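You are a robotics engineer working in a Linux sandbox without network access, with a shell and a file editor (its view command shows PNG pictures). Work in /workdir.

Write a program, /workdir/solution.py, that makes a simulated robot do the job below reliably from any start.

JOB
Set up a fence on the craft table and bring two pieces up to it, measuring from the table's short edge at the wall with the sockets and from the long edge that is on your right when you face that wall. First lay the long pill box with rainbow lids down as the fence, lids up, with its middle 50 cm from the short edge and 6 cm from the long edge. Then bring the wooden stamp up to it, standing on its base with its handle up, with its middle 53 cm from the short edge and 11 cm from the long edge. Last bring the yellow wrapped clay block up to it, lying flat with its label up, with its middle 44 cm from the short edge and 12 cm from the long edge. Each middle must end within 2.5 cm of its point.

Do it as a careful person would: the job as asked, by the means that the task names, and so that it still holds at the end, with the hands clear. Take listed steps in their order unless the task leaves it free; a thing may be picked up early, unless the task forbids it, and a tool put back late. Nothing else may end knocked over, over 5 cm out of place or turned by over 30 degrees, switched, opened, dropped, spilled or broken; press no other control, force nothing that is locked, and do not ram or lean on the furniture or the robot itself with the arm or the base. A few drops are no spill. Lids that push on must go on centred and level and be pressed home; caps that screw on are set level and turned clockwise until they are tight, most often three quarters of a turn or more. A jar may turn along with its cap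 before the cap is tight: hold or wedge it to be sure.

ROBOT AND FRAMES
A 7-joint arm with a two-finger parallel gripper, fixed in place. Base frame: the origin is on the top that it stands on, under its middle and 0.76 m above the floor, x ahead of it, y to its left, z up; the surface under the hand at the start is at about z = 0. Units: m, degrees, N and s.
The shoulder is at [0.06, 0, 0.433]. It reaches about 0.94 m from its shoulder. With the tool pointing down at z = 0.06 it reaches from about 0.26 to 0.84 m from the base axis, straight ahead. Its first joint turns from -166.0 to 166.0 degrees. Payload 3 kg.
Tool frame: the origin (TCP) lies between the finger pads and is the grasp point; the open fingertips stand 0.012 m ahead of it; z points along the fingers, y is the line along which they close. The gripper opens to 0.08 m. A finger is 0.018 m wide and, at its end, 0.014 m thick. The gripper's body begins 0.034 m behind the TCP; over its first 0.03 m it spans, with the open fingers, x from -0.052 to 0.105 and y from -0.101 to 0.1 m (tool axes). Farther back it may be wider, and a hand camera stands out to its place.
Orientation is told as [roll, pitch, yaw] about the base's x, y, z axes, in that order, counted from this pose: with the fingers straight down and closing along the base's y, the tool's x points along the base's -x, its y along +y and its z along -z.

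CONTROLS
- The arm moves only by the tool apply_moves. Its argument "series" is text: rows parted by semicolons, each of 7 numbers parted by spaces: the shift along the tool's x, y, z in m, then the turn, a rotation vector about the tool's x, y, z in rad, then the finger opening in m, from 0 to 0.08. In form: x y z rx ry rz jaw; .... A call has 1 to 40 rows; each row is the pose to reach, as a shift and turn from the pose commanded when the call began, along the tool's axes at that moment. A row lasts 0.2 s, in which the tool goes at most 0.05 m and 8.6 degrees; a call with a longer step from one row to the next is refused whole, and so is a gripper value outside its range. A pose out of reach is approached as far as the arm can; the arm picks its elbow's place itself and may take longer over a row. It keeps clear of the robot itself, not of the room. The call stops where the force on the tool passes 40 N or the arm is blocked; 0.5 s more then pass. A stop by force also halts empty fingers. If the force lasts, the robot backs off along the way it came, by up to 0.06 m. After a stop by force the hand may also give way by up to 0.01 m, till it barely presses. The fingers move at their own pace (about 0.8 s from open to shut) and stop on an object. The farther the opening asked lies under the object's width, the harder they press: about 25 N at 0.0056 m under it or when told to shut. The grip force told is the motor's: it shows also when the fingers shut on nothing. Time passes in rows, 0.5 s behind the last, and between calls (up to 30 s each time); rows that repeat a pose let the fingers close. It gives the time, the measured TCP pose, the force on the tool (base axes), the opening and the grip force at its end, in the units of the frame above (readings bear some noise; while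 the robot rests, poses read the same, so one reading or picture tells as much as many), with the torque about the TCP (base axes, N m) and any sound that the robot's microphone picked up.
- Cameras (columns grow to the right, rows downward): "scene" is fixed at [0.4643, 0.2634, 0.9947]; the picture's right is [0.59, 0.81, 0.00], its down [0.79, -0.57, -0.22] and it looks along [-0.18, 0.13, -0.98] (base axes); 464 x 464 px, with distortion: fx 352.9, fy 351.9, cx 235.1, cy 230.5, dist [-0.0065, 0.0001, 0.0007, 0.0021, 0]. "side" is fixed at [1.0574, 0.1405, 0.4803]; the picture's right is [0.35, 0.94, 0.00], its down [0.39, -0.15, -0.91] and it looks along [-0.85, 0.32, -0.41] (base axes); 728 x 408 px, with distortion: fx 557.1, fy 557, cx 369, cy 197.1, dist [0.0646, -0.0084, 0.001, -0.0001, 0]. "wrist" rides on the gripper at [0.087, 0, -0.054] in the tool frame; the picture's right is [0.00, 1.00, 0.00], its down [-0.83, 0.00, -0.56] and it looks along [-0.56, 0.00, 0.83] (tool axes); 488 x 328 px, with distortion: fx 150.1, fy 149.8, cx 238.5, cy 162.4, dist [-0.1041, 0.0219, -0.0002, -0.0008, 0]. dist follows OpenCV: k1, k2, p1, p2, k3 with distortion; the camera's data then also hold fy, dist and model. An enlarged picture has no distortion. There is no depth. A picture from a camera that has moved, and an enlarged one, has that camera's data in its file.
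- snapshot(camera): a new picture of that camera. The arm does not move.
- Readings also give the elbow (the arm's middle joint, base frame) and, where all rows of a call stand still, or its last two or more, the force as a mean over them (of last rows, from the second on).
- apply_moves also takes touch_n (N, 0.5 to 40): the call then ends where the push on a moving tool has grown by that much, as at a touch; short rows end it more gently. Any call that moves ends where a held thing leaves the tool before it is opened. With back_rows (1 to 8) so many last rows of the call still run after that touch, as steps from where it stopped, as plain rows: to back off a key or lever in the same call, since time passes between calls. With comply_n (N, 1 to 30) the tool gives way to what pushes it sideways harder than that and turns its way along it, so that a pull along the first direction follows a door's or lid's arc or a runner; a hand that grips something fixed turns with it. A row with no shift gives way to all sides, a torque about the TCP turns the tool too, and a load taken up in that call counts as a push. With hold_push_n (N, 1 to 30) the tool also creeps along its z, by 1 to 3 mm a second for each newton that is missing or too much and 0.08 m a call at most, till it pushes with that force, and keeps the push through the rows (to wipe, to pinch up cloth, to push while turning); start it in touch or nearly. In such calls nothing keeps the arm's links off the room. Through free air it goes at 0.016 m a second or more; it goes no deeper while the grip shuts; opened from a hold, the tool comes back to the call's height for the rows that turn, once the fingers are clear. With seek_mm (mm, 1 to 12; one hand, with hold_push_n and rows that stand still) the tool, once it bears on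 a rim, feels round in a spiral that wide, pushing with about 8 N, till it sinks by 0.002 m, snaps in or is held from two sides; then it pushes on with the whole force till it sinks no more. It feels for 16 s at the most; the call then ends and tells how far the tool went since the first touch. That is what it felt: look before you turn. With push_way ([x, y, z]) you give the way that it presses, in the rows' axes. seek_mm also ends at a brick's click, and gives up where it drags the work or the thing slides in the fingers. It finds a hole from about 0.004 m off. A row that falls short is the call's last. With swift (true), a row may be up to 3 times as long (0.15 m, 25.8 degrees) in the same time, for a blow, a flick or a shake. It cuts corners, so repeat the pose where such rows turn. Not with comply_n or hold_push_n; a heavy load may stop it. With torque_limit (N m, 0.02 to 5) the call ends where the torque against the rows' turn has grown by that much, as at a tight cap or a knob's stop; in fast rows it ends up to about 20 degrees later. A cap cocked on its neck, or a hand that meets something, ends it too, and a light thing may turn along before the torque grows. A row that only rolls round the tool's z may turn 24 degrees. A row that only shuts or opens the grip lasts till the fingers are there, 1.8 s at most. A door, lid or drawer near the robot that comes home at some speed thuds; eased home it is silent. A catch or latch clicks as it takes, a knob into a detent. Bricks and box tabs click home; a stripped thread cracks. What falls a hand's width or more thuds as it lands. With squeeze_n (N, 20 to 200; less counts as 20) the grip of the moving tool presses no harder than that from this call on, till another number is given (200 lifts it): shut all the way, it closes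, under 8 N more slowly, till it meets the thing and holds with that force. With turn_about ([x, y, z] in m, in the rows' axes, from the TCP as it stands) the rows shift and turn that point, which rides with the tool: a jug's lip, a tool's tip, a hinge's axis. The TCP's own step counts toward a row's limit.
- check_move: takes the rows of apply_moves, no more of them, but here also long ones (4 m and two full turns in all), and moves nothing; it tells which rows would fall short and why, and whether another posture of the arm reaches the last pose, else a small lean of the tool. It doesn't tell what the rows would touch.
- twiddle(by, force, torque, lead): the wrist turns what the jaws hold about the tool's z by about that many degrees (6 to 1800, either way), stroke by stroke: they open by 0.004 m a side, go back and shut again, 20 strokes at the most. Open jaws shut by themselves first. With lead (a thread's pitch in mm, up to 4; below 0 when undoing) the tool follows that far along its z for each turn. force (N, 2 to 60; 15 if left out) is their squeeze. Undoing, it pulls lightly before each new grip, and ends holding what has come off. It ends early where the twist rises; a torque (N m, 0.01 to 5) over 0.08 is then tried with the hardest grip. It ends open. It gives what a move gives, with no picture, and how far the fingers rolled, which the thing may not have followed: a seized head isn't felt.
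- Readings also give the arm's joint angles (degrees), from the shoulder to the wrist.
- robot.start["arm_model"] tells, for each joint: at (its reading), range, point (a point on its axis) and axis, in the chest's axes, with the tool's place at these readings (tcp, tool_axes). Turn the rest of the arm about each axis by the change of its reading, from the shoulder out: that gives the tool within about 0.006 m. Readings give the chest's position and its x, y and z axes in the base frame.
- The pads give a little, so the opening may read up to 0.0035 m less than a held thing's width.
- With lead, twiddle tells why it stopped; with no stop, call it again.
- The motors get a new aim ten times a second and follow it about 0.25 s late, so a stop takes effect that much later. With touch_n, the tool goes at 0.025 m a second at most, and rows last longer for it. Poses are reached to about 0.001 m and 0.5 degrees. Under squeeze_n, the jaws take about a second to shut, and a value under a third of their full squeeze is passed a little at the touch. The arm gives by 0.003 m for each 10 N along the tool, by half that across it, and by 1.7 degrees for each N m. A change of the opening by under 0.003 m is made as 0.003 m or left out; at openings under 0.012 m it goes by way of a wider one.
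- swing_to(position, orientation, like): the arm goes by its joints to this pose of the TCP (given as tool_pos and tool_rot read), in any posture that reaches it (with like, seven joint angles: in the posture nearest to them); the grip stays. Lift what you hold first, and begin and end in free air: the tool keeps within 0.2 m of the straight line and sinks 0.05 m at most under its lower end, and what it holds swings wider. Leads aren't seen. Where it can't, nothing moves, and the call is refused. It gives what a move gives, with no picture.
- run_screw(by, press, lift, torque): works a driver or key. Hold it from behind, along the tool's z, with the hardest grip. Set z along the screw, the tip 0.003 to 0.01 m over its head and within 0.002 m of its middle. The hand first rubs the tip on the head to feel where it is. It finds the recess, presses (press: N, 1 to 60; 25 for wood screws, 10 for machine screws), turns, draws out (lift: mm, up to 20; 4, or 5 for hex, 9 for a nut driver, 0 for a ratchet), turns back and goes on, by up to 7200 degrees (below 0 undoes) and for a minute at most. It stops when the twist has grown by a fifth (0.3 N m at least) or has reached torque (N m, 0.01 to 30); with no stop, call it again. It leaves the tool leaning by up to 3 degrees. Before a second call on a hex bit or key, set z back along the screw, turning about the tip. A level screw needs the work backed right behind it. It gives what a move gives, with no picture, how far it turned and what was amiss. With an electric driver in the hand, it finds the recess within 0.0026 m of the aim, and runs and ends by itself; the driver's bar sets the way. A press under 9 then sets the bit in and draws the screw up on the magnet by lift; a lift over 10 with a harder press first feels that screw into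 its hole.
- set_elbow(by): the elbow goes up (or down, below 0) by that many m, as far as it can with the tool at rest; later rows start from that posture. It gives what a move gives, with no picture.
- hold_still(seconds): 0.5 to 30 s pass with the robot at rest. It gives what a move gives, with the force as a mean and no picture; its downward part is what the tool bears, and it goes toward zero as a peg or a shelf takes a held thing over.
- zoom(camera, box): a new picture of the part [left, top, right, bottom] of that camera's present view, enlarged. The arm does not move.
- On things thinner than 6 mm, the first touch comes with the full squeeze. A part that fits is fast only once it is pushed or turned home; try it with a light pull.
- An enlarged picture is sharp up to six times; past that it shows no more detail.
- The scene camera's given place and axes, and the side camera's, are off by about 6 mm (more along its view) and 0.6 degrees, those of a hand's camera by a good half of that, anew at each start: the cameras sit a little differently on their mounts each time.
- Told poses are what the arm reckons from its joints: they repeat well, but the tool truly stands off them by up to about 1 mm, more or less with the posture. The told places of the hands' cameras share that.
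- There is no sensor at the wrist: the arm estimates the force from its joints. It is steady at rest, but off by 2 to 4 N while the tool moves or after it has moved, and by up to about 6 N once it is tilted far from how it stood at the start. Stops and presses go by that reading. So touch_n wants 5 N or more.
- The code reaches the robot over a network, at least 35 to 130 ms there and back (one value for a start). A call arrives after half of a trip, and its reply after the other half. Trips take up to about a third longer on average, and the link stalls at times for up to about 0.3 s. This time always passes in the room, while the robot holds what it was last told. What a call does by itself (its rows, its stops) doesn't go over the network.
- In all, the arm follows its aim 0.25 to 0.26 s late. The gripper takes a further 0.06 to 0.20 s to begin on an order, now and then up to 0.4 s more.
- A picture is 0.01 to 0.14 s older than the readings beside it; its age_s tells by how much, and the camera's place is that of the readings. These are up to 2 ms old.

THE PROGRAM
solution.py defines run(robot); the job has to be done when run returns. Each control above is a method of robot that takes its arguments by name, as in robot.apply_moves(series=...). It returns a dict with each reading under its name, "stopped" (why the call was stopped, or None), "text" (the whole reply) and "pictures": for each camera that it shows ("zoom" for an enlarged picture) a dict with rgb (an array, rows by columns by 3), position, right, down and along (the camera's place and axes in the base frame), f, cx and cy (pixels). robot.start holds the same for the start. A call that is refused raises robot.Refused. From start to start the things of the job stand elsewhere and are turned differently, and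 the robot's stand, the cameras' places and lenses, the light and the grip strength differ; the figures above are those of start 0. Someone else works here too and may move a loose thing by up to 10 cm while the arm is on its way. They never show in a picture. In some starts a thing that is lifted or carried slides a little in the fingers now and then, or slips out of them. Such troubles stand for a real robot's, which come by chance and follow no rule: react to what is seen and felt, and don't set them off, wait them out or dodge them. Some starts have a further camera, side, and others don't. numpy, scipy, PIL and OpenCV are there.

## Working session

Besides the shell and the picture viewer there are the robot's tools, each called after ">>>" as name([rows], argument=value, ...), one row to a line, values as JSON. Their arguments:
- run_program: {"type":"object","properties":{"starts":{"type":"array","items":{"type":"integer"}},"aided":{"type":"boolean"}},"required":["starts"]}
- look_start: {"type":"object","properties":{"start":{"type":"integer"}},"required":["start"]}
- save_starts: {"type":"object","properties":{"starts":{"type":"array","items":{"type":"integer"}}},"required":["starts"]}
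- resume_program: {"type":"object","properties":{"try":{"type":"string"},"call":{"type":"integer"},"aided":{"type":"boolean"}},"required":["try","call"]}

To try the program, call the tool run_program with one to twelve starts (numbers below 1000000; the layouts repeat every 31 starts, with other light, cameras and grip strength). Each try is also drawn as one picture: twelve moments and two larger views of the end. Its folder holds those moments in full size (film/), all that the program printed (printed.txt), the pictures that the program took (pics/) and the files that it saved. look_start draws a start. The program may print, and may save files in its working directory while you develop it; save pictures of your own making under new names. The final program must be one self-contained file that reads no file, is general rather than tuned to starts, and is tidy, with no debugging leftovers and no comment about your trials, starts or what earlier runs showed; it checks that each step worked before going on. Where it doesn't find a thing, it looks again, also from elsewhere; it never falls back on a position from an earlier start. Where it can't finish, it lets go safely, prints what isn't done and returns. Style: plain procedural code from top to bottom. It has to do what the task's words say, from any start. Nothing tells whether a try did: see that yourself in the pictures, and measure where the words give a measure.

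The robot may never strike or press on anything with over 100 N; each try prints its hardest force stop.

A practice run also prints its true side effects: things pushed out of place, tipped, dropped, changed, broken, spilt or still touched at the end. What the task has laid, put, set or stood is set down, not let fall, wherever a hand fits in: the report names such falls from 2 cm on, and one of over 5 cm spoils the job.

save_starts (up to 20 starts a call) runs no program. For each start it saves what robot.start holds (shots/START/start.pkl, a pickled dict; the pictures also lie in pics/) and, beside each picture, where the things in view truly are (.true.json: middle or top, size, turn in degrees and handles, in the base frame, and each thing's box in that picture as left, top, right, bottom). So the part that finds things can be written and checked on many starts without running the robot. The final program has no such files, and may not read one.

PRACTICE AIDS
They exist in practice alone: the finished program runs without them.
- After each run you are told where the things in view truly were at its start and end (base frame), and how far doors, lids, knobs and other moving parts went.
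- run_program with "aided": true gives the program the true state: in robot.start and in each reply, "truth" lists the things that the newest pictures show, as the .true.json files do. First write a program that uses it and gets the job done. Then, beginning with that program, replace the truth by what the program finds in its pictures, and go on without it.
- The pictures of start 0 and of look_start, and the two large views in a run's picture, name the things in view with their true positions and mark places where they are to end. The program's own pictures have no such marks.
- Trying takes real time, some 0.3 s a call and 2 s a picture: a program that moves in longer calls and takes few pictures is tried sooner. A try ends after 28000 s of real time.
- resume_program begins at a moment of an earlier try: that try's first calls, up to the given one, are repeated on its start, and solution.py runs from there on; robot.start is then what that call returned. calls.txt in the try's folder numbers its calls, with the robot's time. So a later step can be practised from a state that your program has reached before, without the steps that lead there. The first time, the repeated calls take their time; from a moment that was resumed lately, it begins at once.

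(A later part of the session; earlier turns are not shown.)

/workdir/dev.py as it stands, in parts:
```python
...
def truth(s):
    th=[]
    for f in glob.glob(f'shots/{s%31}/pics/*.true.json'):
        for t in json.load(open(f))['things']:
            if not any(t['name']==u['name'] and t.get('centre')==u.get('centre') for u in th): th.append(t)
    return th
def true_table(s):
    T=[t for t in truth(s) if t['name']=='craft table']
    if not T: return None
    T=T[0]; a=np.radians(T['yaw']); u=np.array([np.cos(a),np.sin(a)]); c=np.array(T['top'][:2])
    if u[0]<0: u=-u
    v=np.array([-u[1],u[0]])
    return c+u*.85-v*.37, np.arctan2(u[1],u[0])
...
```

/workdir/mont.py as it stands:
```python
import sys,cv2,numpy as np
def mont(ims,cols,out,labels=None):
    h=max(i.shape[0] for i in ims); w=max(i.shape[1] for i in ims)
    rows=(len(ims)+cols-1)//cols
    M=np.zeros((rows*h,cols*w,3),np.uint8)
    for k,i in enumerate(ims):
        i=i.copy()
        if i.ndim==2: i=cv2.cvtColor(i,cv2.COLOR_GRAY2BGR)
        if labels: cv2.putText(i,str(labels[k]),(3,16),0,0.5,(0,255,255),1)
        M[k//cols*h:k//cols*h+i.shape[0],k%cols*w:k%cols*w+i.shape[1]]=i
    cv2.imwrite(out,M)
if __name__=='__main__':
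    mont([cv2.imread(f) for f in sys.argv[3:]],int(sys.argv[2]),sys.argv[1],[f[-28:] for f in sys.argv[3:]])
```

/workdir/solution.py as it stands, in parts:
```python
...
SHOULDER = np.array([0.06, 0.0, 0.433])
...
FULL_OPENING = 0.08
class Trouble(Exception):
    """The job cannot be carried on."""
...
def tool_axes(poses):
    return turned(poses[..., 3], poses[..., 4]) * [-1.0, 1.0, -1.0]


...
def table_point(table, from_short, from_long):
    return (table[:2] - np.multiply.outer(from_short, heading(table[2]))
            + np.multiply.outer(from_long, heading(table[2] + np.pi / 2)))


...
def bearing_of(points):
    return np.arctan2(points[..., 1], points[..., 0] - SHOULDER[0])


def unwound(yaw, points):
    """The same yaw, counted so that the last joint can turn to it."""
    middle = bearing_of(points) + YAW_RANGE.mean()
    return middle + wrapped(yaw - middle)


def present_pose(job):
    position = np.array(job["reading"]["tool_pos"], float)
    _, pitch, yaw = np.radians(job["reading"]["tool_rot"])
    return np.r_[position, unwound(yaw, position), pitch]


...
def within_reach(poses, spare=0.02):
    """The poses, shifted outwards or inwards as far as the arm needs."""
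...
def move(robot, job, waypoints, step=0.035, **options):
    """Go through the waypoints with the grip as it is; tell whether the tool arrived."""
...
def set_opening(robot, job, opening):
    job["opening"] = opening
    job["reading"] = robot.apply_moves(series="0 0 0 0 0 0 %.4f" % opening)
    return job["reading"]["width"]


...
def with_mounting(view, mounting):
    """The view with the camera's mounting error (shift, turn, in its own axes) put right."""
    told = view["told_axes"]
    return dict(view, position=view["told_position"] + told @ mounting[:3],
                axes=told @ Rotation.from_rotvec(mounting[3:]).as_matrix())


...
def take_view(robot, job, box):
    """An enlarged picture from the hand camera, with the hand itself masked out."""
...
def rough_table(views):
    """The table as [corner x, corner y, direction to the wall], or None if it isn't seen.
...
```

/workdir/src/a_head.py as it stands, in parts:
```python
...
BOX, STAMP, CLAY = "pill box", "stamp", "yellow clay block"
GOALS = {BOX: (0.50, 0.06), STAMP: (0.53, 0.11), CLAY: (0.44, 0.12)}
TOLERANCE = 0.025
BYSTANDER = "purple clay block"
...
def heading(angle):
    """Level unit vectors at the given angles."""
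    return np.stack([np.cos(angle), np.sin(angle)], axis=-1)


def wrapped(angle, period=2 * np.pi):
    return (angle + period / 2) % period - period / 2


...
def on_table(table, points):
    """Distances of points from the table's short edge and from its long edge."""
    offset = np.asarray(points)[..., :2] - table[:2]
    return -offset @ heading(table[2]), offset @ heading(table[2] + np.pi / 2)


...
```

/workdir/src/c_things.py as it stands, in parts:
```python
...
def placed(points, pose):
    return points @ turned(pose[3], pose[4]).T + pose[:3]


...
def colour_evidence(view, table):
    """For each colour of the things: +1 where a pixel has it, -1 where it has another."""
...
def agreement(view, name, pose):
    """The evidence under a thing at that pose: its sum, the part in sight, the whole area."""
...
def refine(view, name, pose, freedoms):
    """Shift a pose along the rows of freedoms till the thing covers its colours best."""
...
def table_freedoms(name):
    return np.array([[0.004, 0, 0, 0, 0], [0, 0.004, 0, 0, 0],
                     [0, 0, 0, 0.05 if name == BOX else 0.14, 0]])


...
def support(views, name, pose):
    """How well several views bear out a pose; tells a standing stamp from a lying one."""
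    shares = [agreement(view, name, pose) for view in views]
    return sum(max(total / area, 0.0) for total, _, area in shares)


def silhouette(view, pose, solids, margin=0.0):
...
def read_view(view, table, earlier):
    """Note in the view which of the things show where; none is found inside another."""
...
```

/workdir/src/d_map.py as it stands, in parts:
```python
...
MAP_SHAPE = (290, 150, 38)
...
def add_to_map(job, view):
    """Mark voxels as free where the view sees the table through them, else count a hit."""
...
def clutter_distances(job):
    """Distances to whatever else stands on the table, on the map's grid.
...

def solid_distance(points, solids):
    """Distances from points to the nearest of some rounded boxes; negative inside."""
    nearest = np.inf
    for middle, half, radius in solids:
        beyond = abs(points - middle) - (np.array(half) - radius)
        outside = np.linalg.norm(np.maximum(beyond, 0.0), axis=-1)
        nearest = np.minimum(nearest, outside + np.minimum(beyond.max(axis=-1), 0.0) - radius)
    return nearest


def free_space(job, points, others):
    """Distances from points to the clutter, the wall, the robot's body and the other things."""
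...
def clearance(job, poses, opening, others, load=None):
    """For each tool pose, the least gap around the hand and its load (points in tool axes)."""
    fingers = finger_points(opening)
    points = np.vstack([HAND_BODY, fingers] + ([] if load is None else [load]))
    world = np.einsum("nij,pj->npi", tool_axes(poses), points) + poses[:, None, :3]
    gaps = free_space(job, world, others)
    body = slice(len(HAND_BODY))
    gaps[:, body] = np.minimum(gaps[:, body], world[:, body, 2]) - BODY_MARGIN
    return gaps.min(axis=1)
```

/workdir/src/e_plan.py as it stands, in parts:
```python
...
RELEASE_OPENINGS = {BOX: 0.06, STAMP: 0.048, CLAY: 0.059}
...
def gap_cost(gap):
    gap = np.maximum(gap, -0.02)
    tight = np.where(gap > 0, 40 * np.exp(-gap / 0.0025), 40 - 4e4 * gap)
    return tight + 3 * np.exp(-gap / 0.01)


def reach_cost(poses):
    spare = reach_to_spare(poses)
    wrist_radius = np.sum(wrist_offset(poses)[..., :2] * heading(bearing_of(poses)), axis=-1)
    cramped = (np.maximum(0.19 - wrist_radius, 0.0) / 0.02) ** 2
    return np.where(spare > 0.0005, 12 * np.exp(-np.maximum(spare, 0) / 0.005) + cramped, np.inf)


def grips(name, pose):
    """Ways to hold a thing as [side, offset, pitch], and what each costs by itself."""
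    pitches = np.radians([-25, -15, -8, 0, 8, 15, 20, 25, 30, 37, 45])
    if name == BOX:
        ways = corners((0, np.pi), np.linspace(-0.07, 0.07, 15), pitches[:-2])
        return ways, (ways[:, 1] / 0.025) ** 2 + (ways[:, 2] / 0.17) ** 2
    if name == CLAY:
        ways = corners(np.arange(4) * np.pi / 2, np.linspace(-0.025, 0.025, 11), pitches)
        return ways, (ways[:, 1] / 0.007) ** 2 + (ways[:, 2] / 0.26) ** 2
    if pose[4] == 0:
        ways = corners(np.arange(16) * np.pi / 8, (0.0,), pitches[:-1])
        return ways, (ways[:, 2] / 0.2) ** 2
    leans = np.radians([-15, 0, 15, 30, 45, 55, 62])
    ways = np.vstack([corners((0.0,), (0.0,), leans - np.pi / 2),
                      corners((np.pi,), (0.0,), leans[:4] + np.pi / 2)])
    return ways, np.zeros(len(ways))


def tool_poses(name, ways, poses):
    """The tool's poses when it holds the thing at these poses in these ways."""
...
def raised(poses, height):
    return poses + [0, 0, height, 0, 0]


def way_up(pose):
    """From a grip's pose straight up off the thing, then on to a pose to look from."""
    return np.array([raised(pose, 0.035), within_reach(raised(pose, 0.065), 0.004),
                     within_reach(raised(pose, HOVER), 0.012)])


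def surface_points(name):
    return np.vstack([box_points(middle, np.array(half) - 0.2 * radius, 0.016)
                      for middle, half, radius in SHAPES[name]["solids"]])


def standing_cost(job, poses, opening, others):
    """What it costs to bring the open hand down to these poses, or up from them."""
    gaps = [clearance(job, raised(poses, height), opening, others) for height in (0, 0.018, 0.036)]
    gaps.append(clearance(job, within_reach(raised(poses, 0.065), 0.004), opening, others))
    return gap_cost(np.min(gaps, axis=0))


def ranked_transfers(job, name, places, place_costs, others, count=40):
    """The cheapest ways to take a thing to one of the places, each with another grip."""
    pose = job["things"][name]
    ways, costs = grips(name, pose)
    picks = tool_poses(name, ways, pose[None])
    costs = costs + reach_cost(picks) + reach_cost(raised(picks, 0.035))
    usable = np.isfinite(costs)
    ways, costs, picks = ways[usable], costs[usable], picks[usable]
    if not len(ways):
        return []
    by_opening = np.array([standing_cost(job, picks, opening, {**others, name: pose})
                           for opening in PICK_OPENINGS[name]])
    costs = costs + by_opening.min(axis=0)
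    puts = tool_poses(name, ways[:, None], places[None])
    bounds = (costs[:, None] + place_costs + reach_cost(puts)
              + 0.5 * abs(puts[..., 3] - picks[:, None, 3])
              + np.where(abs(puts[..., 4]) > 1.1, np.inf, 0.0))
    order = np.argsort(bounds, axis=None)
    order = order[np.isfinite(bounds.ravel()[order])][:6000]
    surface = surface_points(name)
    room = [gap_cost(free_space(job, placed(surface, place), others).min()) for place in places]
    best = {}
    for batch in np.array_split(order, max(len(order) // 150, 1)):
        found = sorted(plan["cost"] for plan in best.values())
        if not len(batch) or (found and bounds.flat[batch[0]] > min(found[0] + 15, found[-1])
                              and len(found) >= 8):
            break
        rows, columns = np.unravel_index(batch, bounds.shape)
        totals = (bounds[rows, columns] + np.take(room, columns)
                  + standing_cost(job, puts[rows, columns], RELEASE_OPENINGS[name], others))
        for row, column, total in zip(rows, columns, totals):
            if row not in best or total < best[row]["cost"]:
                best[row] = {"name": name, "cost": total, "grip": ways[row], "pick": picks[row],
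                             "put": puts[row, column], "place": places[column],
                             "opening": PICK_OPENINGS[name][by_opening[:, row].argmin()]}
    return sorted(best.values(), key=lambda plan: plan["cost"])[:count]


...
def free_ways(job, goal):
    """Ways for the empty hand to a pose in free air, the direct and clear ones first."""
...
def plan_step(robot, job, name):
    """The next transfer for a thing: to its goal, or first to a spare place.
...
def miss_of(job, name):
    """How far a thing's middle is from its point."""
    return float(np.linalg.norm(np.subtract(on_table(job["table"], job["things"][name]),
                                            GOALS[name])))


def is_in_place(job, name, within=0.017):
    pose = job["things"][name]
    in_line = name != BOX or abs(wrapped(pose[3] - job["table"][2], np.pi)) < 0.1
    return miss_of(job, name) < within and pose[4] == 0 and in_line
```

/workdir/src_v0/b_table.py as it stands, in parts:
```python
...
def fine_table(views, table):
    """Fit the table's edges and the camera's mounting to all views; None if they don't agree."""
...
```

View /workdir/viz/a.png

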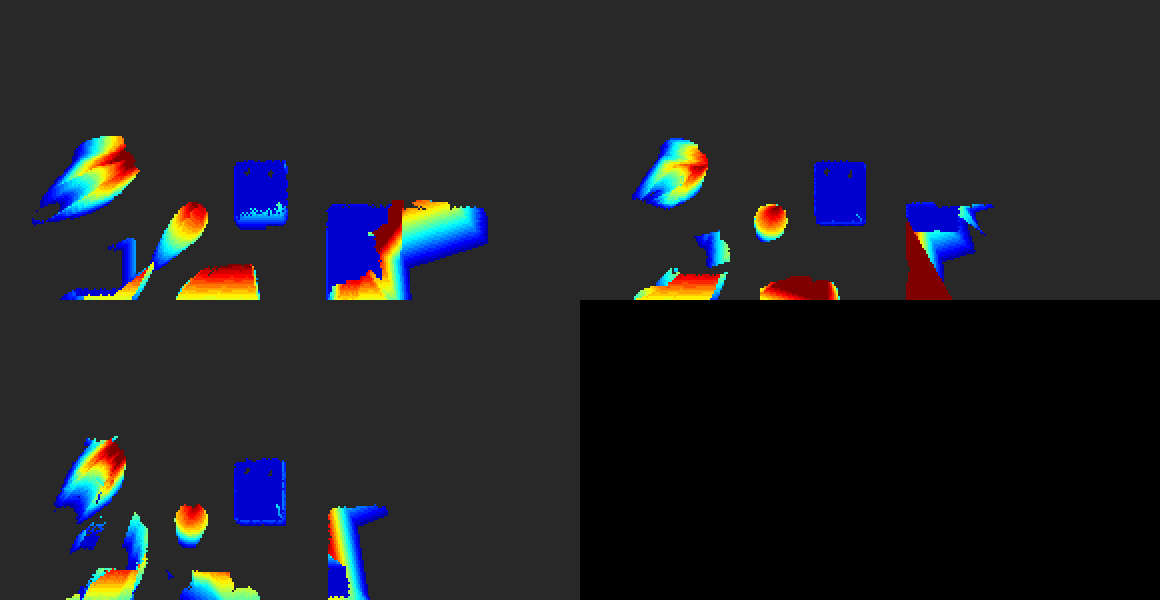

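```bash
cd /workdir; cat > p1.py <<'E'
from dev import *
import sys,time
for f in ('a_head','b_table','c_things','d_map','e_plan'): exec(open(f'src/{f}.py').read())
D=pickle.load(open('viz/job6.pkl','rb'))['clutter']; F=D<0
F[160:]=False; F[164:241,102:,:2]=True
D=(ndimage.distance_transform_edt(~F)*VOXEL-VOXEL/2).astype('f4')
def arm_can_follow(*a): return True
def layout(s):
    tt=true_table(s); th=truth(s)
    if tt is None:
        tr=[t for t in th if t['name']=='finished eye tray'][0]; a=np.radians(tr['yaw'])
        tt=(np.array(tr['centre'][:2])+0.56*heading(a)-0.385*heading(a+np.pi/2),a)
    T=np.r_[tt[0],tt[1]]; things={}
    for t in th:
        n={'pill box':BOX,'rubber stamp':STAMP,'wrapped clay block':BYSTANDER if CLAY in things else CLAY}.get(t['name'])
        if n: things[n]=np.r_[t['centre'][:2],SHAPES[n]['middle'],np.radians(t['yaw']-90*(n==STAMP)),0]
    return T,things
if __name__=='__main__':
  for s in (map(int,sys.argv[1:]) if sys.argv[1:] else range(20)):
    T,things=layout(s)
    job=dict(table=T,things=things,clutter=D,detours=dict.fromkeys(GOALS,0),reading={'tool_pos':[.4,0,.3],'tool_rot':[0,0,0]})
    for name in GOALS:
        for _ in range(5):
            if is_in_place(job,name): break
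            t0=time.time(); p=plan_step(None,job,name)
            if p is None: print(s,name,'NO PLAN'); break
            n=p['name']; rel=lambda q: np.degrees(wrapped(q[3]-T[2]))
            print(s,n[:6],'F' if p.get('final') else 'detour','c%.0f'%p['cost'],'off%.3f pit%.0f'%(p['grip'][1],np.degrees(p['grip'][2])),'yaw %.0f>%.0f'%(rel(p['pick']),rel(p['put'])),'op',p['opening'],'at %.3f %.3f'%on_table(T,p['place']),'lift %.3f'%(p['route'][0,2]-p['pick'][2]),len(p['route']),'%.1fs'%(time.time()-t0))
            job['things'][n]=p['place']
            if not p.get('final'): job['detours'][n]+=1
E
timeout 560 python p1.py
```

```text
0 pill b F c2 off0.000 pit0 yaw -180>-180 op 0.074 at 0.500 0.056 lift 0.025 2 3.0s
0 stamp F c3 off0.000 pit0 yaw 0>90 op 0.07 at 0.533 0.110 lift 0.025 2 2.0s
0 yellow F c14 off0.005 pit25 yaw 101>165 op 0.08 at 0.440 0.129 lift 0.060 2 22.0s
1 pill b F c1 off0.000 pit0 yaw 0>0 op 0.074 at 0.500 0.056 lift 0.025 3 2.1s
1 stamp F c3 off0.000 pit0 yaw -180>90 op 0.07 at 0.533 0.110 lift 0.025 2 1.9s
1 yellow clay block NO PLAN
2 pill b F c2 off0.000 pit0 yaw -180>-180 op 0.074 at 0.500 0.056 lift 0.025 4 8.8s
2 stamp F c3 off0.000 pit0 yaw 0>90 op 0.07 at 0.533 0.110 lift 0.025 3 1.9s
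2 yellow F c7 off0.005 pit15 yaw 121>75 op 0.08 at 0.440 0.124 lift 0.025 3 16.5s
3 pill b F c1 off0.000 pit0 yaw 0>0 op 0.074 at 0.500 0.056 lift 0.025 2 1.8s
3 stamp F c3 off0.000 pit0 yaw 0>-90 op 0.07 at 0.533 0.110 lift 0.025 2 1.9s
3 yellow F c7 off0.005 pit15 yaw 51>75 op 0.08 at 0.440 0.124 lift 0.025 2 16.2s
4 pill b F c7 off-0.060 pit0 yaw -180>-180 op 0.074 at 0.500 0.056 lift 0.025 2 9.0s
4 stamp F c3 off0.000 pit0 yaw 0>-90 op 0.07 at 0.533 0.110 lift 0.025 3 2.4s
4 yellow F c6 off0.005 pit15 yaw 87>75 op 0.08 at 0.440 0.124 lift 0.025 2 14.8s
5 pill b F c1 off0.000 pit0 yaw 0>0 op 0.074 at 0.500 0.056 lift 0.025 2 1.7s
5 stamp F c3 off0.000 pit0 yaw 0>-90 op 0.07 at 0.533 0.110 lift 0.025 2 1.7s
5 yellow F c7 off0.005 pit15 yaw 123>75 op 0.08 at 0.440 0.125 lift 0.025 3 16.5s
6 pill b F c3 off0.030 pit0 yaw 0>0 op 0.074 at 0.500 0.056 lift 0.025 2 1.9s
6 stamp F c3 off0.000 pit0 yaw -180>90 op 0.07 at 0.533 0.110 lift 0.025 3 1.8s
6 yellow F c92 off-0.015 pit30 yaw -171>75 op 0.08 at 0.440 0.129 lift 0.025 3 50.0s
7 pill b F c7 off0.040 pit-8 yaw -180>-180 op 0.074 at 0.500 0.056 lift 0.025 3 2.9s
7 stamp F c3 off0.000 pit0 yaw 0>90 op 0.07 at 0.533 0.110 lift 0.025 2 2.7s
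7 yellow F c6 off-0.005 pit-15 yaw -91>-105 op 0.08 at 0.440 0.124 lift 0.025 2 17.1s
8 pill b F c1 off0.000 pit0 yaw -180>-180 op 0.074 at 0.500 0.056 lift 0.025 3 2.4s
8 stamp F c3 off0.000 pit0 yaw 0>90 op 0.07 at 0.533 0.110 lift 0.025 2 3.0s
8 yellow F c7 off0.005 pit15 yaw 60>75 op 0.08 at 0.440 0.124 lift 0.025 2 17.7s
9 pill b F c1 off-0.010 pit0 yaw -180>-180 op 0.074 at 0.500 0.056 lift 0.025 2 1.7s
9 stamp F c3 off0.000 pit0 yaw 0>-90 op 0.07 at 0.533 0.110 lift 0.025 2 1.9s
9 yellow F c6 off0.005 pit15 yaw 79>75 op 0.08 at 0.440 0.125 lift 0.025 3 17.8s
10 pill b F c4 off0.020 pit15 yaw 0>0 op 0.074 at 0.500 0.056 lift 0.025 2 1.6s
10 stamp F c3 off0.000 pit0 yaw 0>90 op 0.07 at 0.533 0.110 lift 0.025 2 2.0s
10 yellow F c7 off0.000 pit20 yaw 74>75 op 0.08 at 0.440 0.124 lift 0.025 3 17.8s
11 pill b F c3 off0.020 pit8 yaw 0>0 op 0.074 at 0.500 0.056 lift 0.040 3 7.2s
11 stamp F c3 off0.000 pit0 yaw 0>90 op 0.07 at 0.533 0.110 lift 0.025 3 2.2s
11 yellow F c8 off0.005 pit15 yaw 134>75 op 0.08 at 0.440 0.124 lift 0.025 3 18.6s
12 pill b F c1 off0.000 pit0 yaw 0>0 op 0.074 at 0.500 0.056 lift 0.025 3 2.5s
12 stamp F c3 off0.000 pit0 yaw 0>-90 op 0.07 at 0.533 0.110 lift 0.025 3 2.1s
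12 yellow F c7 off-0.005 pit-15 yaw 23>-105 op 0.08 at 0.440 0.124 lift 0.025 3 17.5s
13 pill b F c1 off0.000 pit0 yaw -180>-180 op 0.074 at 0.500 0.056 lift 0.025 2 2.0s
13 stamp F c3 off0.000 pit0 yaw 0>-90 op 0.07 at 0.533 0.110 lift 0.025 2 2.4s
13 yellow F c7 off0.005 pit8 yaw 63>75 op 0.08 at 0.440 0.125 lift 0.025 2 16.0s
14 pill b F c3 off-0.010 pit-8 yaw -180>-180 op 0.074 at 0.500 0.056 lift 0.025 3 2.9s
14 stamp F c3 off0.000 pit0 yaw 0>90 op 0.07 at 0.533 0.110 lift 0.025 2 1.6s
14 yellow F c9 off0.005 pit25 yaw 175>75 op 0.08 at 0.440 0.120 lift 0.025 3 12.8s
15 pill b F c1 off0.000 pit0 yaw -180>-180 op 0.074 at 0.500 0.056 lift 0.025 2 1.9s
15 stamp F c6 off0.000 pit-15 yaw -22>-112 op 0.07 at 0.533 0.110 lift 0.025 3 1.8s
15 yellow F c7 off-0.005 pit-15 yaw -85>-105 op 0.08 at 0.440 0.125 lift 0.025 2 18.9s
16 pill b F c2 off-0.010 pit-8 yaw -180>-180 op 0.074 at 0.500 0.056 lift 0.025 2 1.3s
16 stamp F c3 off0.000 pit0 yaw -23>67 op 0.07 at 0.533 0.110 lift 0.025 2 5.6s
16 yellow F c7 off-0.005 pit-15 yaw -90>-105 op 0.08 at 0.440 0.124 lift 0.025 3 15.3s
17 pill b F c1 off0.000 pit0 yaw 0>0 op 0.074 at 0.500 0.056 lift 0.025 3 2.5s
17 stamp F c3 off0.000 pit0 yaw 135>45 op 0.07 at 0.533 0.110 lift 0.025 2 8.5s
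17 yellow F c9 off-0.005 pit-15 yaw 58>-105 op 0.08 at 0.440 0.124 lift 0.025 3 17.1s
18 pill b F c3 off0.020 pit8 yaw 0>0 op 0.074 at 0.500 0.056 lift 0.025 2 1.9s
18 stamp F c3 off0.000 pit0 yaw -180>90 op 0.07 at 0.533 0.110 lift 0.025 2 1.9s
18 yellow F c50 off0.025 pit8 yaw 4>75 op 0.08 at 0.440 0.120 lift 0.040 2 53.5s
19 pill b F c7 off0.060 pit0 yaw 0>0 op 0.074 at 0.500 0.056 lift 0.025 3 3.9s
19 stamp F c3 off0.000 pit0 yaw 0>-90 op 0.07 at 0.533 0.110 lift 0.025 3 2.8s
19 yellow F c7 off0.005 pit15 yaw 28>75 op 0.08 at 0.440 0.125 lift 0.025 3 17.0s
```

```bash
cd /workdir; python - <<'E'
def sub(f,a,b):
    s=open(f).read(); assert s.count(a)==1,(f,a,s.count(a)); open(f,'w').write(s.replace(a,b))
e='src/e_plan.py'
sub(e,'''    gaps = [clearance(job, raised(poses, height), opening, others) for height in (0, 0.018, 0.036)]
    gaps.append(clearance(job, within_reach(raised(poses, 0.065), 0.004), opening, others))
    return gap_cost(np.min(gaps, axis=0))
''','''    return gap_cost(np.minimum(clearance(job, poses, opening, others),
                               clearance(job, raised(poses, 0.025), opening, others)))
''')
sub(e,'''np.linspace(-0.025, 0.025, 11), pitches)''','''np.linspace(-0.03, 0.03, 13), pitches)''')
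sub(e,'''        return ways, (ways[:, 2] / 0.2) ** 2
''','''        return ways, (ways[:, 2] / 0.2) ** 2 + 1.5 * np.cos(ways[:, 0]) ** 2
''')
sub(e,'''        if not len(batch) or (found and bounds.flat[batch[0]] > min(found[0] + 15, found[-1])
                              and len(found) >= 8):
''','''        if not len(batch) or (len(found) >= 8 and bounds.flat[batch[0]] > found[0] + 3):
''')
sub(e,'''[:6000]''','''[:4500]''')
sub(e,'''    order = np.argsort(bounds, axis=None)
    order = order[np.isfinite(bounds.ravel()[order])][:4500]
    surface = surface_points(name)
    room = [gap_cost(free_space(job, placed(surface, place), others).min()) for place in places]
''','''    order = np.argsort(bounds, axis=None)
    order = order[np.isfinite(bounds.ravel()[order])][:4500]
''')
sub(e,'''    bounds = (costs[:, None] + place_costs + reach_cost(puts)
''','''    surfaces = np.array([placed(surface, place) for place in places])
    place_costs = place_costs + gap_cost(free_space(job, surfaces, others).min(axis=1))
    bounds = (costs[:, None] + place_costs + reach_cost(puts)
''')
sub(e,'''    pose = job["things"][name]
    ways, costs = grips(name, pose)
''','''    pose, surface = job["things"][name], surface_points(name)
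    ways, costs = grips(name, pose)
''')
sub(e,'''        totals = (bounds[rows, columns] + np.take(room, columns)
                  + standing_cost(job, puts[rows, columns], RELEASE_OPENINGS[name], others))
''','''        totals = bounds[rows, columns] + standing_cost(job, puts[rows, columns],
                                                       RELEASE_OPENINGS[name], others)
''')
sub(e,'''def is_in_place(job, name, within=0.017):
    pose = job["things"][name]
    in_line''','''def is_in_place(job, name, within=0.019):
    pose = job["things"].get(name)
    if pose is None:
        return False
    in_line''')
d='src/d_map.py'
sub(d,'''def solid_distance(points, solids):
    """Distances from points to the nearest of some rounded boxes; negative inside."""
    nearest = np.inf
    for middle, half, radius in solids:
        beyond = abs(points - middle) - (np.array(half) - radius)
        outside = np.linalg.norm(np.maximum(beyond, 0.0), axis=-1)
        nearest = np.minimum(nearest, outside + np.minimum(beyond.max(axis=-1), 0.0) - radius)
    return nearest
''','''def solid_distance(points, solids):
    """Distances from points to the nearest of some rounded boxes; negative inside."""
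    nearest = np.inf
    for middle, half, radius in solids:
        beyond = [abs(points[..., axis] - middle[axis]) - (half[axis] - radius) for axis in range(3)]
        outside = np.sqrt(sum(np.maximum(part, 0.0) ** 2 for part in beyond))
        inside = np.minimum(np.maximum(np.maximum(*beyond[:2]), beyond[2]), 0.0)
        nearest = np.minimum(nearest, outside + inside - radius)
    return nearest
''')
sub(d,'''    world = np.einsum("nij,pj->npi", tool_axes(poses), points) + poses[:, None, :3]
''','''    world = points @ tool_axes(poses).transpose(0, 2, 1) + poses[:, None, :3]
''')
E
cat > src/f_look.py <<'E'


# ---------------------------------------------------------------- looking

WIDE_VIEW, NEAR_VIEW = [0, 0, 488, 280], [80, 0, 408, 220]


def pose_change(name, pose, other):
    """How far the thing's ends lie apart in the two poses."""
    period = SHAPES[name]["turn_period"] if pose[4] == 0 else 2 * np.pi
    length = 0.07 if name == BOX else 0.03
    return (np.linalg.norm(pose[:3] - other[:3]) + 0.05 * abs(pose[4] - other[4])
            + length * abs(wrapped(pose[3] - other[3], period)))


def has_gone(view, name, pose):
    """Whether the view shows bare table where the thing should be."""
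    total, in_sight, area = agreement(view, name, pose)
    outline = silhouette(view, pose, SHAPES[name]["solids"]) & view["open"]
    return in_sight > max(0.4 * area, 60) and total < 0 and view["teal"][outline].mean() > 0.4


def note_sightings(job, view):
    """Keep for each thing the sharpest sighting that still holds."""
    for name in SHAPES:
        pose, sighting = job["things"].get(name), view["sightings"].get(name)
        if pose is not None and sighting is not None:
            stale = agreement(view, name, pose)[0] < 0.4 * sighting["pixels"]
        else:
            stale = pose is not None and has_gone(view, name, pose)
        if stale:
            print("The %s is no longer where it was." % name)
            del job["things"][name]
        if sighting is not None:
            sharpness = sighting["pixels"] * sighting["in_sight"] ** 4
            if name not in job["things"] or sharpness > 0.7 * job["sharpness"][name]:
                job["things"][name], job["sharpness"][name] = sighting["pose"], sharpness


def look(robot, job):
    """Take a view from here and bring the things and the map up to date."""
    view = take_view(robot, job, NEAR_VIEW)
    read_view(view, job["table"], [])
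    note_sightings(job, view)
    add_to_map(job, view)
    job["clutter"] = clutter_distances(job)


def travel(robot, job, goal):
    """Take the empty hand to a pose in free air; tell whether it got there."""
    for way in free_ways(job, goal):
        if arm_can_follow(robot, job, way, job["opening"]):
            return move(robot, job, way)
    return False


def viewpoint(place, height, yaw, pitch):
    pose = np.r_[place, height, yaw, pitch]
    pose[3] = unwound(yaw, pose)
    return within_reach(pose, 0.04)


def survey_poses(table):
    """Poses from which the hand camera sees all of the table within reach, from many sides."""
    base = on_table(table, SHOULDER)[0]
    far = max(0.42, base - 0.7)
    spots = ((base - 0.44, 0.12, 0.3, 0.0, -0.1), (far, 0.12, 0.32, 0.0, -0.42),
             (far, 0.16, 0.32, -1.0, -0.2), (far, 0.1, 0.3, 0.9, -0.2),
             (far, 0.14, 0.3, 2.9, 0.0), (base - 0.52, 0.32, 0.28, 3.45, 0.0),
             (base - 0.3, 0.42, 0.3, 3.6, 0.0), (base - 0.32, 0.24, 0.28, 1.8, 0.0),
             (base - 0.46, 0.1, 0.28, 1.87, 0.0))
    return [viewpoint(table_point(table, from_short, from_long), height, table[2] + yaw, pitch)
            for from_short, from_long, height, yaw, pitch in spots]


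def views_from(robot, job, poses, box):
    """Views from those of the poses, all high over the table, that the arm can get to."""
    return [take_view(robot, job, box) for pose in poses
            if arm_can_follow(robot, job, [pose], job["opening"]) and move(robot, job, [pose])]


def find_table(robot, job):
    """Look round for the table's corner, survey the table and return the views."""
    bearing = bearing_of(present_pose(job))
    ahead = SHOULDER[:2] + 0.48 * heading(bearing)
    first = []
    for turn in (0.0, 0.9, -0.9, 1.6, -1.5):
        first += views_from(robot, job, [viewpoint(ahead, 0.36, bearing + turn, -0.3)], WIDE_VIEW)
        table = rough_table(first) if first else None
        if table is None:
            continue
        views = views_from(robot, job, survey_poses(table)[:2], NEAR_VIEW)
        table = rough_table(views) if views else None
        if table is None:
            continue
        views += views_from(robot, job, survey_poses(table)[2:], NEAR_VIEW)
        fit = fine_table(first + views, table)
        if fit is not None:
            job["table"], job["mounting"] = fit
            return [with_mounting(view, job["mounting"]) for view in views]
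    raise Trouble("the table's edges were not found")


def survey(robot, job):
    views = find_table(robot, job)
    for number, view in enumerate(views):
        read_view(view, job["table"], views[:number])
    for name in SHAPES:
        poses = [view["sightings"][name]["pose"] for view in views if name in view["sightings"]]
        if poses:
            job["things"][name] = max(poses, key=lambda pose: support(views, name, pose))
            job["sharpness"][name] = max(agreement(view, name, job["things"][name])[0]
                                         for view in views)
    for view in views:
        add_to_map(job, view)
    job["clutter"] = clutter_distances(job)


def poses_round(place, height):
    """Poses that look down on a place from several sides."""
    bearing = bearing_of(place)
    return [viewpoint(place[:2] - 0.02 * heading(bearing + turn), height, bearing + turn, pitch)
            for turn, pitch in ((-1.3, 0.0), (0.0, -0.25), (1.4, 0.0), (3.0, 0.2))]


def find_things(robot, job):
    """Look for any of the job's things that is missing: near by first, then all over."""
    for pose in poses_round(present_pose(job), 0.22) + survey_poses(job["table"]):
        if set(GOALS) <= set(job["things"]):
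            return
        if travel(robot, job, pose):
            look(robot, job)
    for name in GOALS:
        if name not in job["things"]:
            raise Trouble("the %s was not found" % name)
E
cat > src/g_run.py <<'E'


# ---------------------------------------------------------------- handling

def shift_since(job, believed):
    """The most that any thing has shifted from the poses believed; endless if one is lost."""
    return max(pose_change(name, pose, job["things"][name]) if name in job["things"] else np.inf
               for name, pose in believed.items())


def approach(robot, job, name):
    """Plan a transfer and go above its grip; plan anew while closer looks show something else."""
    looked_round = False
    for attempt in range(10):
        find_things(robot, job)
        plan = plan_step(robot, job, name)
        log_plan(job, name, plan)  # DEV
        if (plan is None or plan["cost"] > 20) and not looked_round:
            looked_round = True
            for pose in poses_round(job["things"][name], 0.2):
                if travel(robot, job, pose):
                    look(robot, job)
            continue
        if plan is None:
            break
        believed = dict(job["things"])
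        set_opening(robot, job, plan["opening"])
        if not travel(robot, job, way_up(plan["pick"])[-1]):
            continue
        look(robot, job)
        if shift_since(job, believed) < 0.005 + 0.002 * attempt:
            pick = tool_poses(plan["name"], plan["grip"], same_turn(
                plan["name"], job["things"][plan["name"]], believed[plan["name"]]))
            pick[3] = plan["pick"][3] + wrapped(pick[3] - plan["pick"][3])
            plan["route"][0] += pick - plan["pick"]
            return dict(plan, pick=pick)
    raise Trouble("no safe way was found to move the %s" % name)


def same_turn(name, pose, like):
    """The pose, turned by the thing's symmetry to lie nearest to another."""
    yaw = like[3] + wrapped(pose[3] - like[3], SHAPES[name]["turn_period"])
    return np.r_[pose[:3], yaw, pose[4]]


def close_sighting(robot, job, name, pose, freedoms):
    """Fit a thing that should be between the fingers; None if it isn't there."""
    view = take_view(robot, job, WIDE_VIEW)
    view["evidence"] = colour_evidence(view, job["table"])
    sighting = refine(view, name, pose, freedoms)
    print("   close", name[:6], "fit %.2f sight %.2f" % (sighting["fit"], sighting["in_sight"]), ((sighting["pose"] - pose) * [1e3, 1e3, 1e3, 57, 57]).round(1))  # DEV
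    return sighting["pose"] if sighting["fit"] > 0.3 else None


def feel_down(robot, job, waypoints, force, step):
    """Go down through the waypoints till the tool touches something; tell the height left."""
    for _ in range(4):
        before = present_pose(job)[2]
        ahead = [pose for pose in waypoints[:-1] if pose[2] < before] + [waypoints[-1]]
        move(robot, job, ahead, step, touch_n=force)
        left = present_pose(job)[2] - waypoints[-1][2]
        print("   feel left %.4f" % left, job["reading"]["stopped"], job["reading"]["force"])  # DEV
        if not job["reading"]["stopped"] or left < 0.008 or before - present_pose(job)[2] < 0.003:
            break
    return left


def is_holding(job, name):
    return abs(job["reading"]["width"] - SHAPES[name]["width"]) < 0.005


def pick_up(robot, job, plan):
    """Go down round the thing, see that it is between the fingers, and grip it."""
    name = plan["name"]
    pose = job["things"][name]
    if feel_down(robot, job, [*way_up(plan["pick"])[1::-1], plan["pick"]], 8, 0.005) > 0.005:
        print("The hand met something on its way down to the %s." % name)
        return False
    seen = close_sighting(robot, job, name, pose, table_freedoms(name))
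    if seen is None or pose_change(name, pose, seen) > 0.012:
        print("The %s is not between the fingers." % name)
        return False
    set_opening(robot, job, 0.0)
    print("   grip", job["reading"]["width"], job["reading"]["grasp_force"], job["reading"]["force"], job["reading"]["joint angles"])  # DEV
    return is_holding(job, name)


def carry(robot, job, plan):
    """Lift the thing a little and carry it over its place; tell whether it is still held."""
    name = plan["name"]
    arrived = move(robot, job, plan["route"][:1], 0.01) and is_holding(job, name)
    arrived = arrived and move(robot, job, plan["route"][1:], 0.02)
    print("   carried", arrived, job["reading"]["width"], job["reading"]["stopped"], present_pose(job).round(3))  # DEV
    if arrived:  # DEV
        close_sighting(robot, job, name, raised(plan["place"], plan["route"][-1][2] - plan["put"][2]), np.array([[*(0.003 * heading(plan["put"][3])), 0, 0, 0], [0, 0, 0.003, 0, 0], [0, 0, 0, 0.05, 0]]))  # DEV
    return arrived and is_holding(job, name)


def set_down(robot, job, put):
    """Lower what is held till the table bears it."""
    if feel_down(robot, job, [raised(put, 0.008)], 6, 0.005) < 0.003:
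        feel_down(robot, job, [raised(put, -0.005)], 6, 0.002)


def let_go(robot, job, opening):
    """Open the fingers and take them straight up."""
    set_opening(robot, job, opening)
    up = way_up(present_pose(job))
    move(robot, job, up[:1], 0.012)
    move(robot, job, up[1:])


def transfer(robot, job, name):
    """One try at a step: take a thing, put it down where planned, and see how it lies."""
    plan = approach(robot, job, name)
    name = plan["name"]
    job["detours"][name] += not plan.get("final")
    if not pick_up(robot, job, plan):
        let_go(robot, job, plan["opening"])
    else:
        job["held"] = plan
        del job["things"][name]
        if carry(robot, job, plan):
            set_down(robot, job, plan["put"])
        else:
            print("The %s did not stay in the fingers all the way." % name)
            put_down_here(robot, job)
        job["held"] = None
        let_go(robot, job, RELEASE_OPENINGS[name])
    job["sharpness"][name] = 0.0
    look(robot, job)
    find_things(robot, job)
    print("  after", name[:6], np.round(on_table(job["table"], job["things"][name]), 4), np.degrees(job["things"][name][3:] - [job["table"][2], 0]).round(0), "t", job["reading"]["clock"])  # DEV


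def put_down_here(robot, job):
    """If the fingers still hold the thing, set it down right below them."""
    plan = job["held"]
    if plan is not None and job["reading"]["width"] > 0.01:
        here = present_pose(job)
        set_down(robot, job, raised(here, plan["put"][2] - here[2]))


def stand_back(robot, job):
    """Lift the hand well clear and take a last look at the fence."""
    for pose in poses_round(table_point(job["table"], *GOALS[STAMP]), 0.24)[1:]:
        if travel(robot, job, pose):
            return look(robot, job)


def run(robot):
    job = {"reading": robot.start, "opening": FULL_OPENING, "mounting": np.zeros(6),
           "table": None, "things": {}, "sharpness": {}, "held": None,
           "detours": dict.fromkeys(GOALS, 0), "mapped": [],
           "free": np.zeros(MAP_SHAPE, bool), "hits": np.zeros(MAP_SHAPE, np.uint8)}
    try:
        survey(robot, job)
        for _ in range(16):
            if all(is_in_place(job, name) for name in GOALS):
                stand_back(robot, job)
                find_things(robot, job)
            undone = [name for name in GOALS if not is_in_place(job, name)]
            if not undone:
                break
            transfer(robot, job, undone[0])
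    except (Trouble, robot.Refused) as trouble:
        print("Stopped: %s." % trouble)
        if job["held"] is not None:
            put_down_here(robot, job)
            let_go(robot, job, RELEASE_OPENINGS[job["held"]["name"]])
    for name in GOALS:
        if is_in_place(job, name, TOLERANCE):
            print("The %s is %.1f cm from its point." % (name, 100 * miss_of(job, name)))
        else:
            print("Not done: the %s is not in its place." % name)


def log_plan(job, name, p):  # DEV
    import pickle  # DEV
    job["n"] = job.get("n", 0) + 1  # DEV
    pickle.dump({k: job[k] for k in ("table", "mounting", "things", "detours", "reading")} | {"filled": np.packbits(job["clutter"] < 0)}, open("job%02d.pkl" % job["n"], "wb"))  # DEV
    if p is None: return print(name, "NO PLAN")  # DEV
    rel = lambda q: np.degrees(wrapped(q[3] - job["table"][2]))  # DEV
    print(p["name"][:6], "F" if p.get("final") else "detour", "c%.0f" % p["cost"], "from %.3f %.3f" % on_table(job["table"], job["things"][p["name"]]), "off%.3f pit%.0f" % (p["grip"][1], np.degrees(p["grip"][2])), "yaw %.0f>%.0f" % (rel(p["pick"]), rel(p["put"])), "op", p["opening"], "to %.3f %.3f" % on_table(job["table"], p["place"]), "lift %.3f" % (p["route"][0, 2] - p["pick"][2]), len(p["route"]))  # DEV
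E
cat > build.sh <<'E'
#!/bin/bash
cd /workdir
if [ "$1" = final ]; then cat src/[a-g]_*.py | grep -v '# DEV$' | sed -e :a -e '/^\n*$/{$d;N;ba' -e '}' > solution.py; else cat src/[a-g]_*.py > solution.py; fi
python -c "import ast;ast.parse(open('solution.py').read())"; wc -l solution.py
E
chmod +x build.sh; ./build.sh; timeout 300 python p1.py 0 1 2 6 18
```

```text
1322 solution.py
0 pill b F c2 off0.000 pit0 yaw -180>-180 op 0.074 at 0.500 0.056 lift 0.025 2 1.0s
0 stamp F c3 off0.000 pit0 yaw 90>0 op 0.07 at 0.533 0.110 lift 0.025 3 1.1s
0 yellow F c14 off0.005 pit25 yaw 101>165 op 0.08 at 0.440 0.129 lift 0.060 2 6.3s
1 pill b F c1 off0.000 pit0 yaw 0>0 op 0.074 at 0.500 0.056 lift 0.025 3 0.7s
1 stamp F c3 off0.000 pit0 yaw 90>0 op 0.07 at 0.533 0.110 lift 0.025 2 0.8s
1 yellow clay block NO PLAN
2 pill b F c2 off0.000 pit0 yaw -180>-180 op 0.074 at 0.500 0.056 lift 0.025 4 1.2s
2 stamp F c3 off0.000 pit0 yaw 90>-180 op 0.07 at 0.533 0.110 lift 0.025 3 0.8s
2 yellow F c7 off0.005 pit15 yaw 121>75 op 0.08 at 0.440 0.124 lift 0.025 3 4.4s
6 pill b F c3 off0.030 pit0 yaw 0>0 op 0.074 at 0.500 0.056 lift 0.025 2 0.4s
6 stamp F c3 off0.000 pit0 yaw 90>0 op 0.07 at 0.533 0.110 lift 0.025 3 0.8s
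6 yellow F c92 off-0.015 pit30 yaw -171>75 op 0.08 at 0.440 0.129 lift 0.025 3 10.8s
18 pill b F c3 off0.020 pit8 yaw 0>0 op 0.074 at 0.500 0.056 lift 0.025 2 0.5s
18 stamp F c3 off0.000 pit0 yaw 90>0 op 0.07 at 0.533 0.110 lift 0.025 2 0.7s
18 yellow F c50 off0.025 pit8 yaw 4>75 op 0.08 at 0.440 0.120 lift 0.040 2 19.5s
```

>>> run_program(starts=[2])

```text
start 2: the program ran to its end; ended at 162 s after 99 calls; force stops 0; side effects: none; picture: runs/007_start2/film.png
truly, at the start (base frame, m): pill box middle [0.377, 0.048, 0.011], turned 0.0 degrees; craft table top [0.2, 0.19, 0.0], turned 0.0 degrees; rubber stamp middle [0.424, -0.094, 0.039], turned 90.0 degrees; wrapped clay block middle [0.657, 0.13, 0.008], turned -59.0 degrees; glass eye middle [0.478, 0.244, 0.006], turned -120.0 degrees; glass eye middle [0.472, 0.222, 0.006], turned 160.0 degrees; clay offcut middle [0.445, 0.315, 0.002], turned 20.0 degrees; glass eye middle [0.461, 0.187, 0.006], turned 80.0 degrees; glass eye middle [0.507, 0.25, 0.006], turned -80.0 degrees; glass eye middle [0.502, 0.217, 0.006], turned -160.0 degrees; finished eye tray middle [0.49, 0.205, 0.005], turned 0.0 degrees; clay offcut middle [0.469, 0.335, 0.002], turned 90.0 degrees; glass eye middle [0.47, 0.167, 0.006], turned 0.0 degrees; glass eye middle [0.515, 0.193, 0.006], turned 120.0 degrees; wrapped clay block middle [0.3, 0.168, 0.008], turned 0.0 degrees; glass eye middle [0.517, 0.162, 0.006], turned 40.0 degrees
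truly, at the end (base frame, m): pill box middle [0.548, -0.123, 0.011], turned 0.0 degrees; craft table top [0.2, 0.19, 0.0], turned 0.0 degrees; rubber stamp middle [0.516, -0.067, 0.039], turned 176.0 degrees; wrapped clay block middle [0.606, -0.057, 0.008], turned -105.0 degrees; tuesday lid middle [0.496, -0.124, 0.024], turned to -0.0 degrees (shut 0.0, open 125.0); wednesday lid middle [0.522, -0.124, 0.024], turned to -0.0 degrees (shut 0.0, open 125.0); monday lid middle [0.47, -0.124, 0.024], turned to -0.0 degrees (shut 0.0, open 125.0); thursday lid middle [0.548, -0.124, 0.024], turned to -0.0 degrees (shut 0.0, open 125.0); friday lid middle [0.574, -0.124, 0.024], turned to -0.0 degrees (shut 0.0, open 125.0); saturday lid middle [0.6, -0.124, 0.024], turned to -0.0 degrees (shut 0.0, open 125.0); sunday lid middle [0.626, -0.123, 0.024], turned to -0.0 degrees (shut 0.0, open 125.0); glass eye middle [0.517, 0.162, 0.006], turned 40.0 degrees; glass eye middle [0.47, 0.167, 0.006], turned 0.0 degrees; glass eye middle [0.461, 0.187, 0.006], turned 80.0 degrees; glass eye middle [0.515, 0.193, 0.006], turned 120.0 degrees; finished eye tray middle [0.49, 0.205, 0.005], turned 0.0 degrees
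truly, parts that move: thirty second key slides from 0 (shut) to 2 (open) mm: -0 at the start, -0 to -0 on the way, -0 at the end; sixty second key slides from 0 (shut) to 2 (open) mm: -0 at the start, -0 to -0 on the way, -0 at the end; dial turns from 0 (shut) to 355 (open) degrees: 0 at the start, 0 to 0 on the way, 0 at the end; sunday lid turns from 0 (shut) to 125 (open) degrees: -0 at the start, -0 to -0 on the way, -0 at the end; saturday lid turns from 0 (shut) to 125 (open) degrees: -0 at the start, -0 to -0 on the way, -0 at the end; friday lid turns from 0 (shut) to 125 (open) degrees: -0 at the start, -0 to -0 on the way, -0 at the end; thursday lid turns from 0 (shut) to 125 (open) degrees: -0 at the start, -0 to -0 on the way, -0 at the end; wednesday lid turns from 0 (shut) to 125 (open) degrees: -0 at the start, -0 to -0 on the way, -0 at the end
pill b F c2 from 0.670 0.228 off0.000 pit0 yaw 179>-180 op 0.074 to 0.500 0.056 lift 0.025 4
   feel left 0.0005 None [2.6, -0.3, -0.9]
   close pill b fit 0.69 sight 0.94 [ 0.5 -1.5  0.  -0.7  0. ]
   grip 0.0417 39.4 [3.5, -1.0, -1.2] [15.0, 42.6, -9.4, 155.6, -19.5, -19.1, -153.5]
   carried True 0.0417 None [ 5.470e-01 -1.220e-01  3.900e-02  3.145e+00  3.000e-03]
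   close pill b fit 0.62 sight 0.87 [ 1.9  0.   1.1 -0.3  0. ]
   feel left 0.0003 None [2.1, 0.2, -2.2]
   feel left 0.0053 stopped in row 6: the force on the tool changed by as much as was asked; the commanded pose now lies on the row's line, as far along as the tool got [1.8, 0.3, -1.3]
  after pill b [0.4999 0.0562] [0. 0.] t 81.7
stamp F c3 from 0.623 0.083 off0.000 pit0 yaw 110>22 op 0.07 to 0.533 0.110 lift 0.025 3
stamp F c3 from 0.624 0.087 off0.000 pit0 yaw 94>-180 op 0.07 to 0.533 0.110 lift 0.025 3
   feel left 0.0006 None [3.0, -1.8, -0.4]
   close stamp fit 0.83 sight 1.00 [-0.5  0.   0.   0.   0. ]
   grip 0.0297 34.9 [3.1, -1.7, -0.3] [-15.1, 32.1, -0.5, 152.7, -5.8, -4.8, -102.6]
   carried True 0.0297 None [ 5.140e-01 -6.900e-02  8.500e-02  3.143e+00  3.000e-03]
   close stamp fit 0.87 sight 0.88 [-3.  -0.  -6.  -0.7  0. ]
   feel left -0.0003 None [3.0, 1.1, -2.7]
   feel left 0.0083 stopped in row 5: the force on the tool changed by as much as was asked; the commanded pose now lies on the row's line, as far along as the tool got [1.3, -0.6, -1.5]
   feel left 0.0082 stopped in row 3: the force on the tool changed by as much as was asked; the commanded pose now lies on the row's line, as far along as the tool got [1.8, 0.4, -0.1]
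  after stamp [0.5333 0.1118] [87.  0.] t 119.8
yellow F c7 from 0.390 0.310 off0.005 pit15 yaw 122>75 op 0.08 to 0.440 0.124 lift 0.025 3
   feel left -0.0000 None [1.8, -1.2, -1.1]
   close yellow fit 0.86 sight 1.00 [ 0.  -0.5  0.   0.   0. ]
   grip 0.0512 39.4 [1.8, -1.1, -1.1] [18.2, 54.2, -5.2, 105.2, -32.0, 19.4, -75.6]
   carried True 0.0512 None [ 0.608 -0.049  0.04   1.318  0.26 ]
   close yellow fit 0.83 sight 0.83 [-0.3 -1.1 -0.4  0.   0. ]
   feel left 0.0001 None [1.5, -0.3, -0.9]
   feel left 0.0050 stopped in row 7: the force on the tool changed by as much as was asked; the commanded pose now lies on the row's line, as far along as the tool got [2.5, -1.6, -0.2]
  after yellow [0.4408 0.123 ] [75.  0.] t 155.8
The pill box is 0.3 cm from its point.
The stamp is 0.4 cm from its point.
The yellow clay block is 0.3 cm from its point.
```

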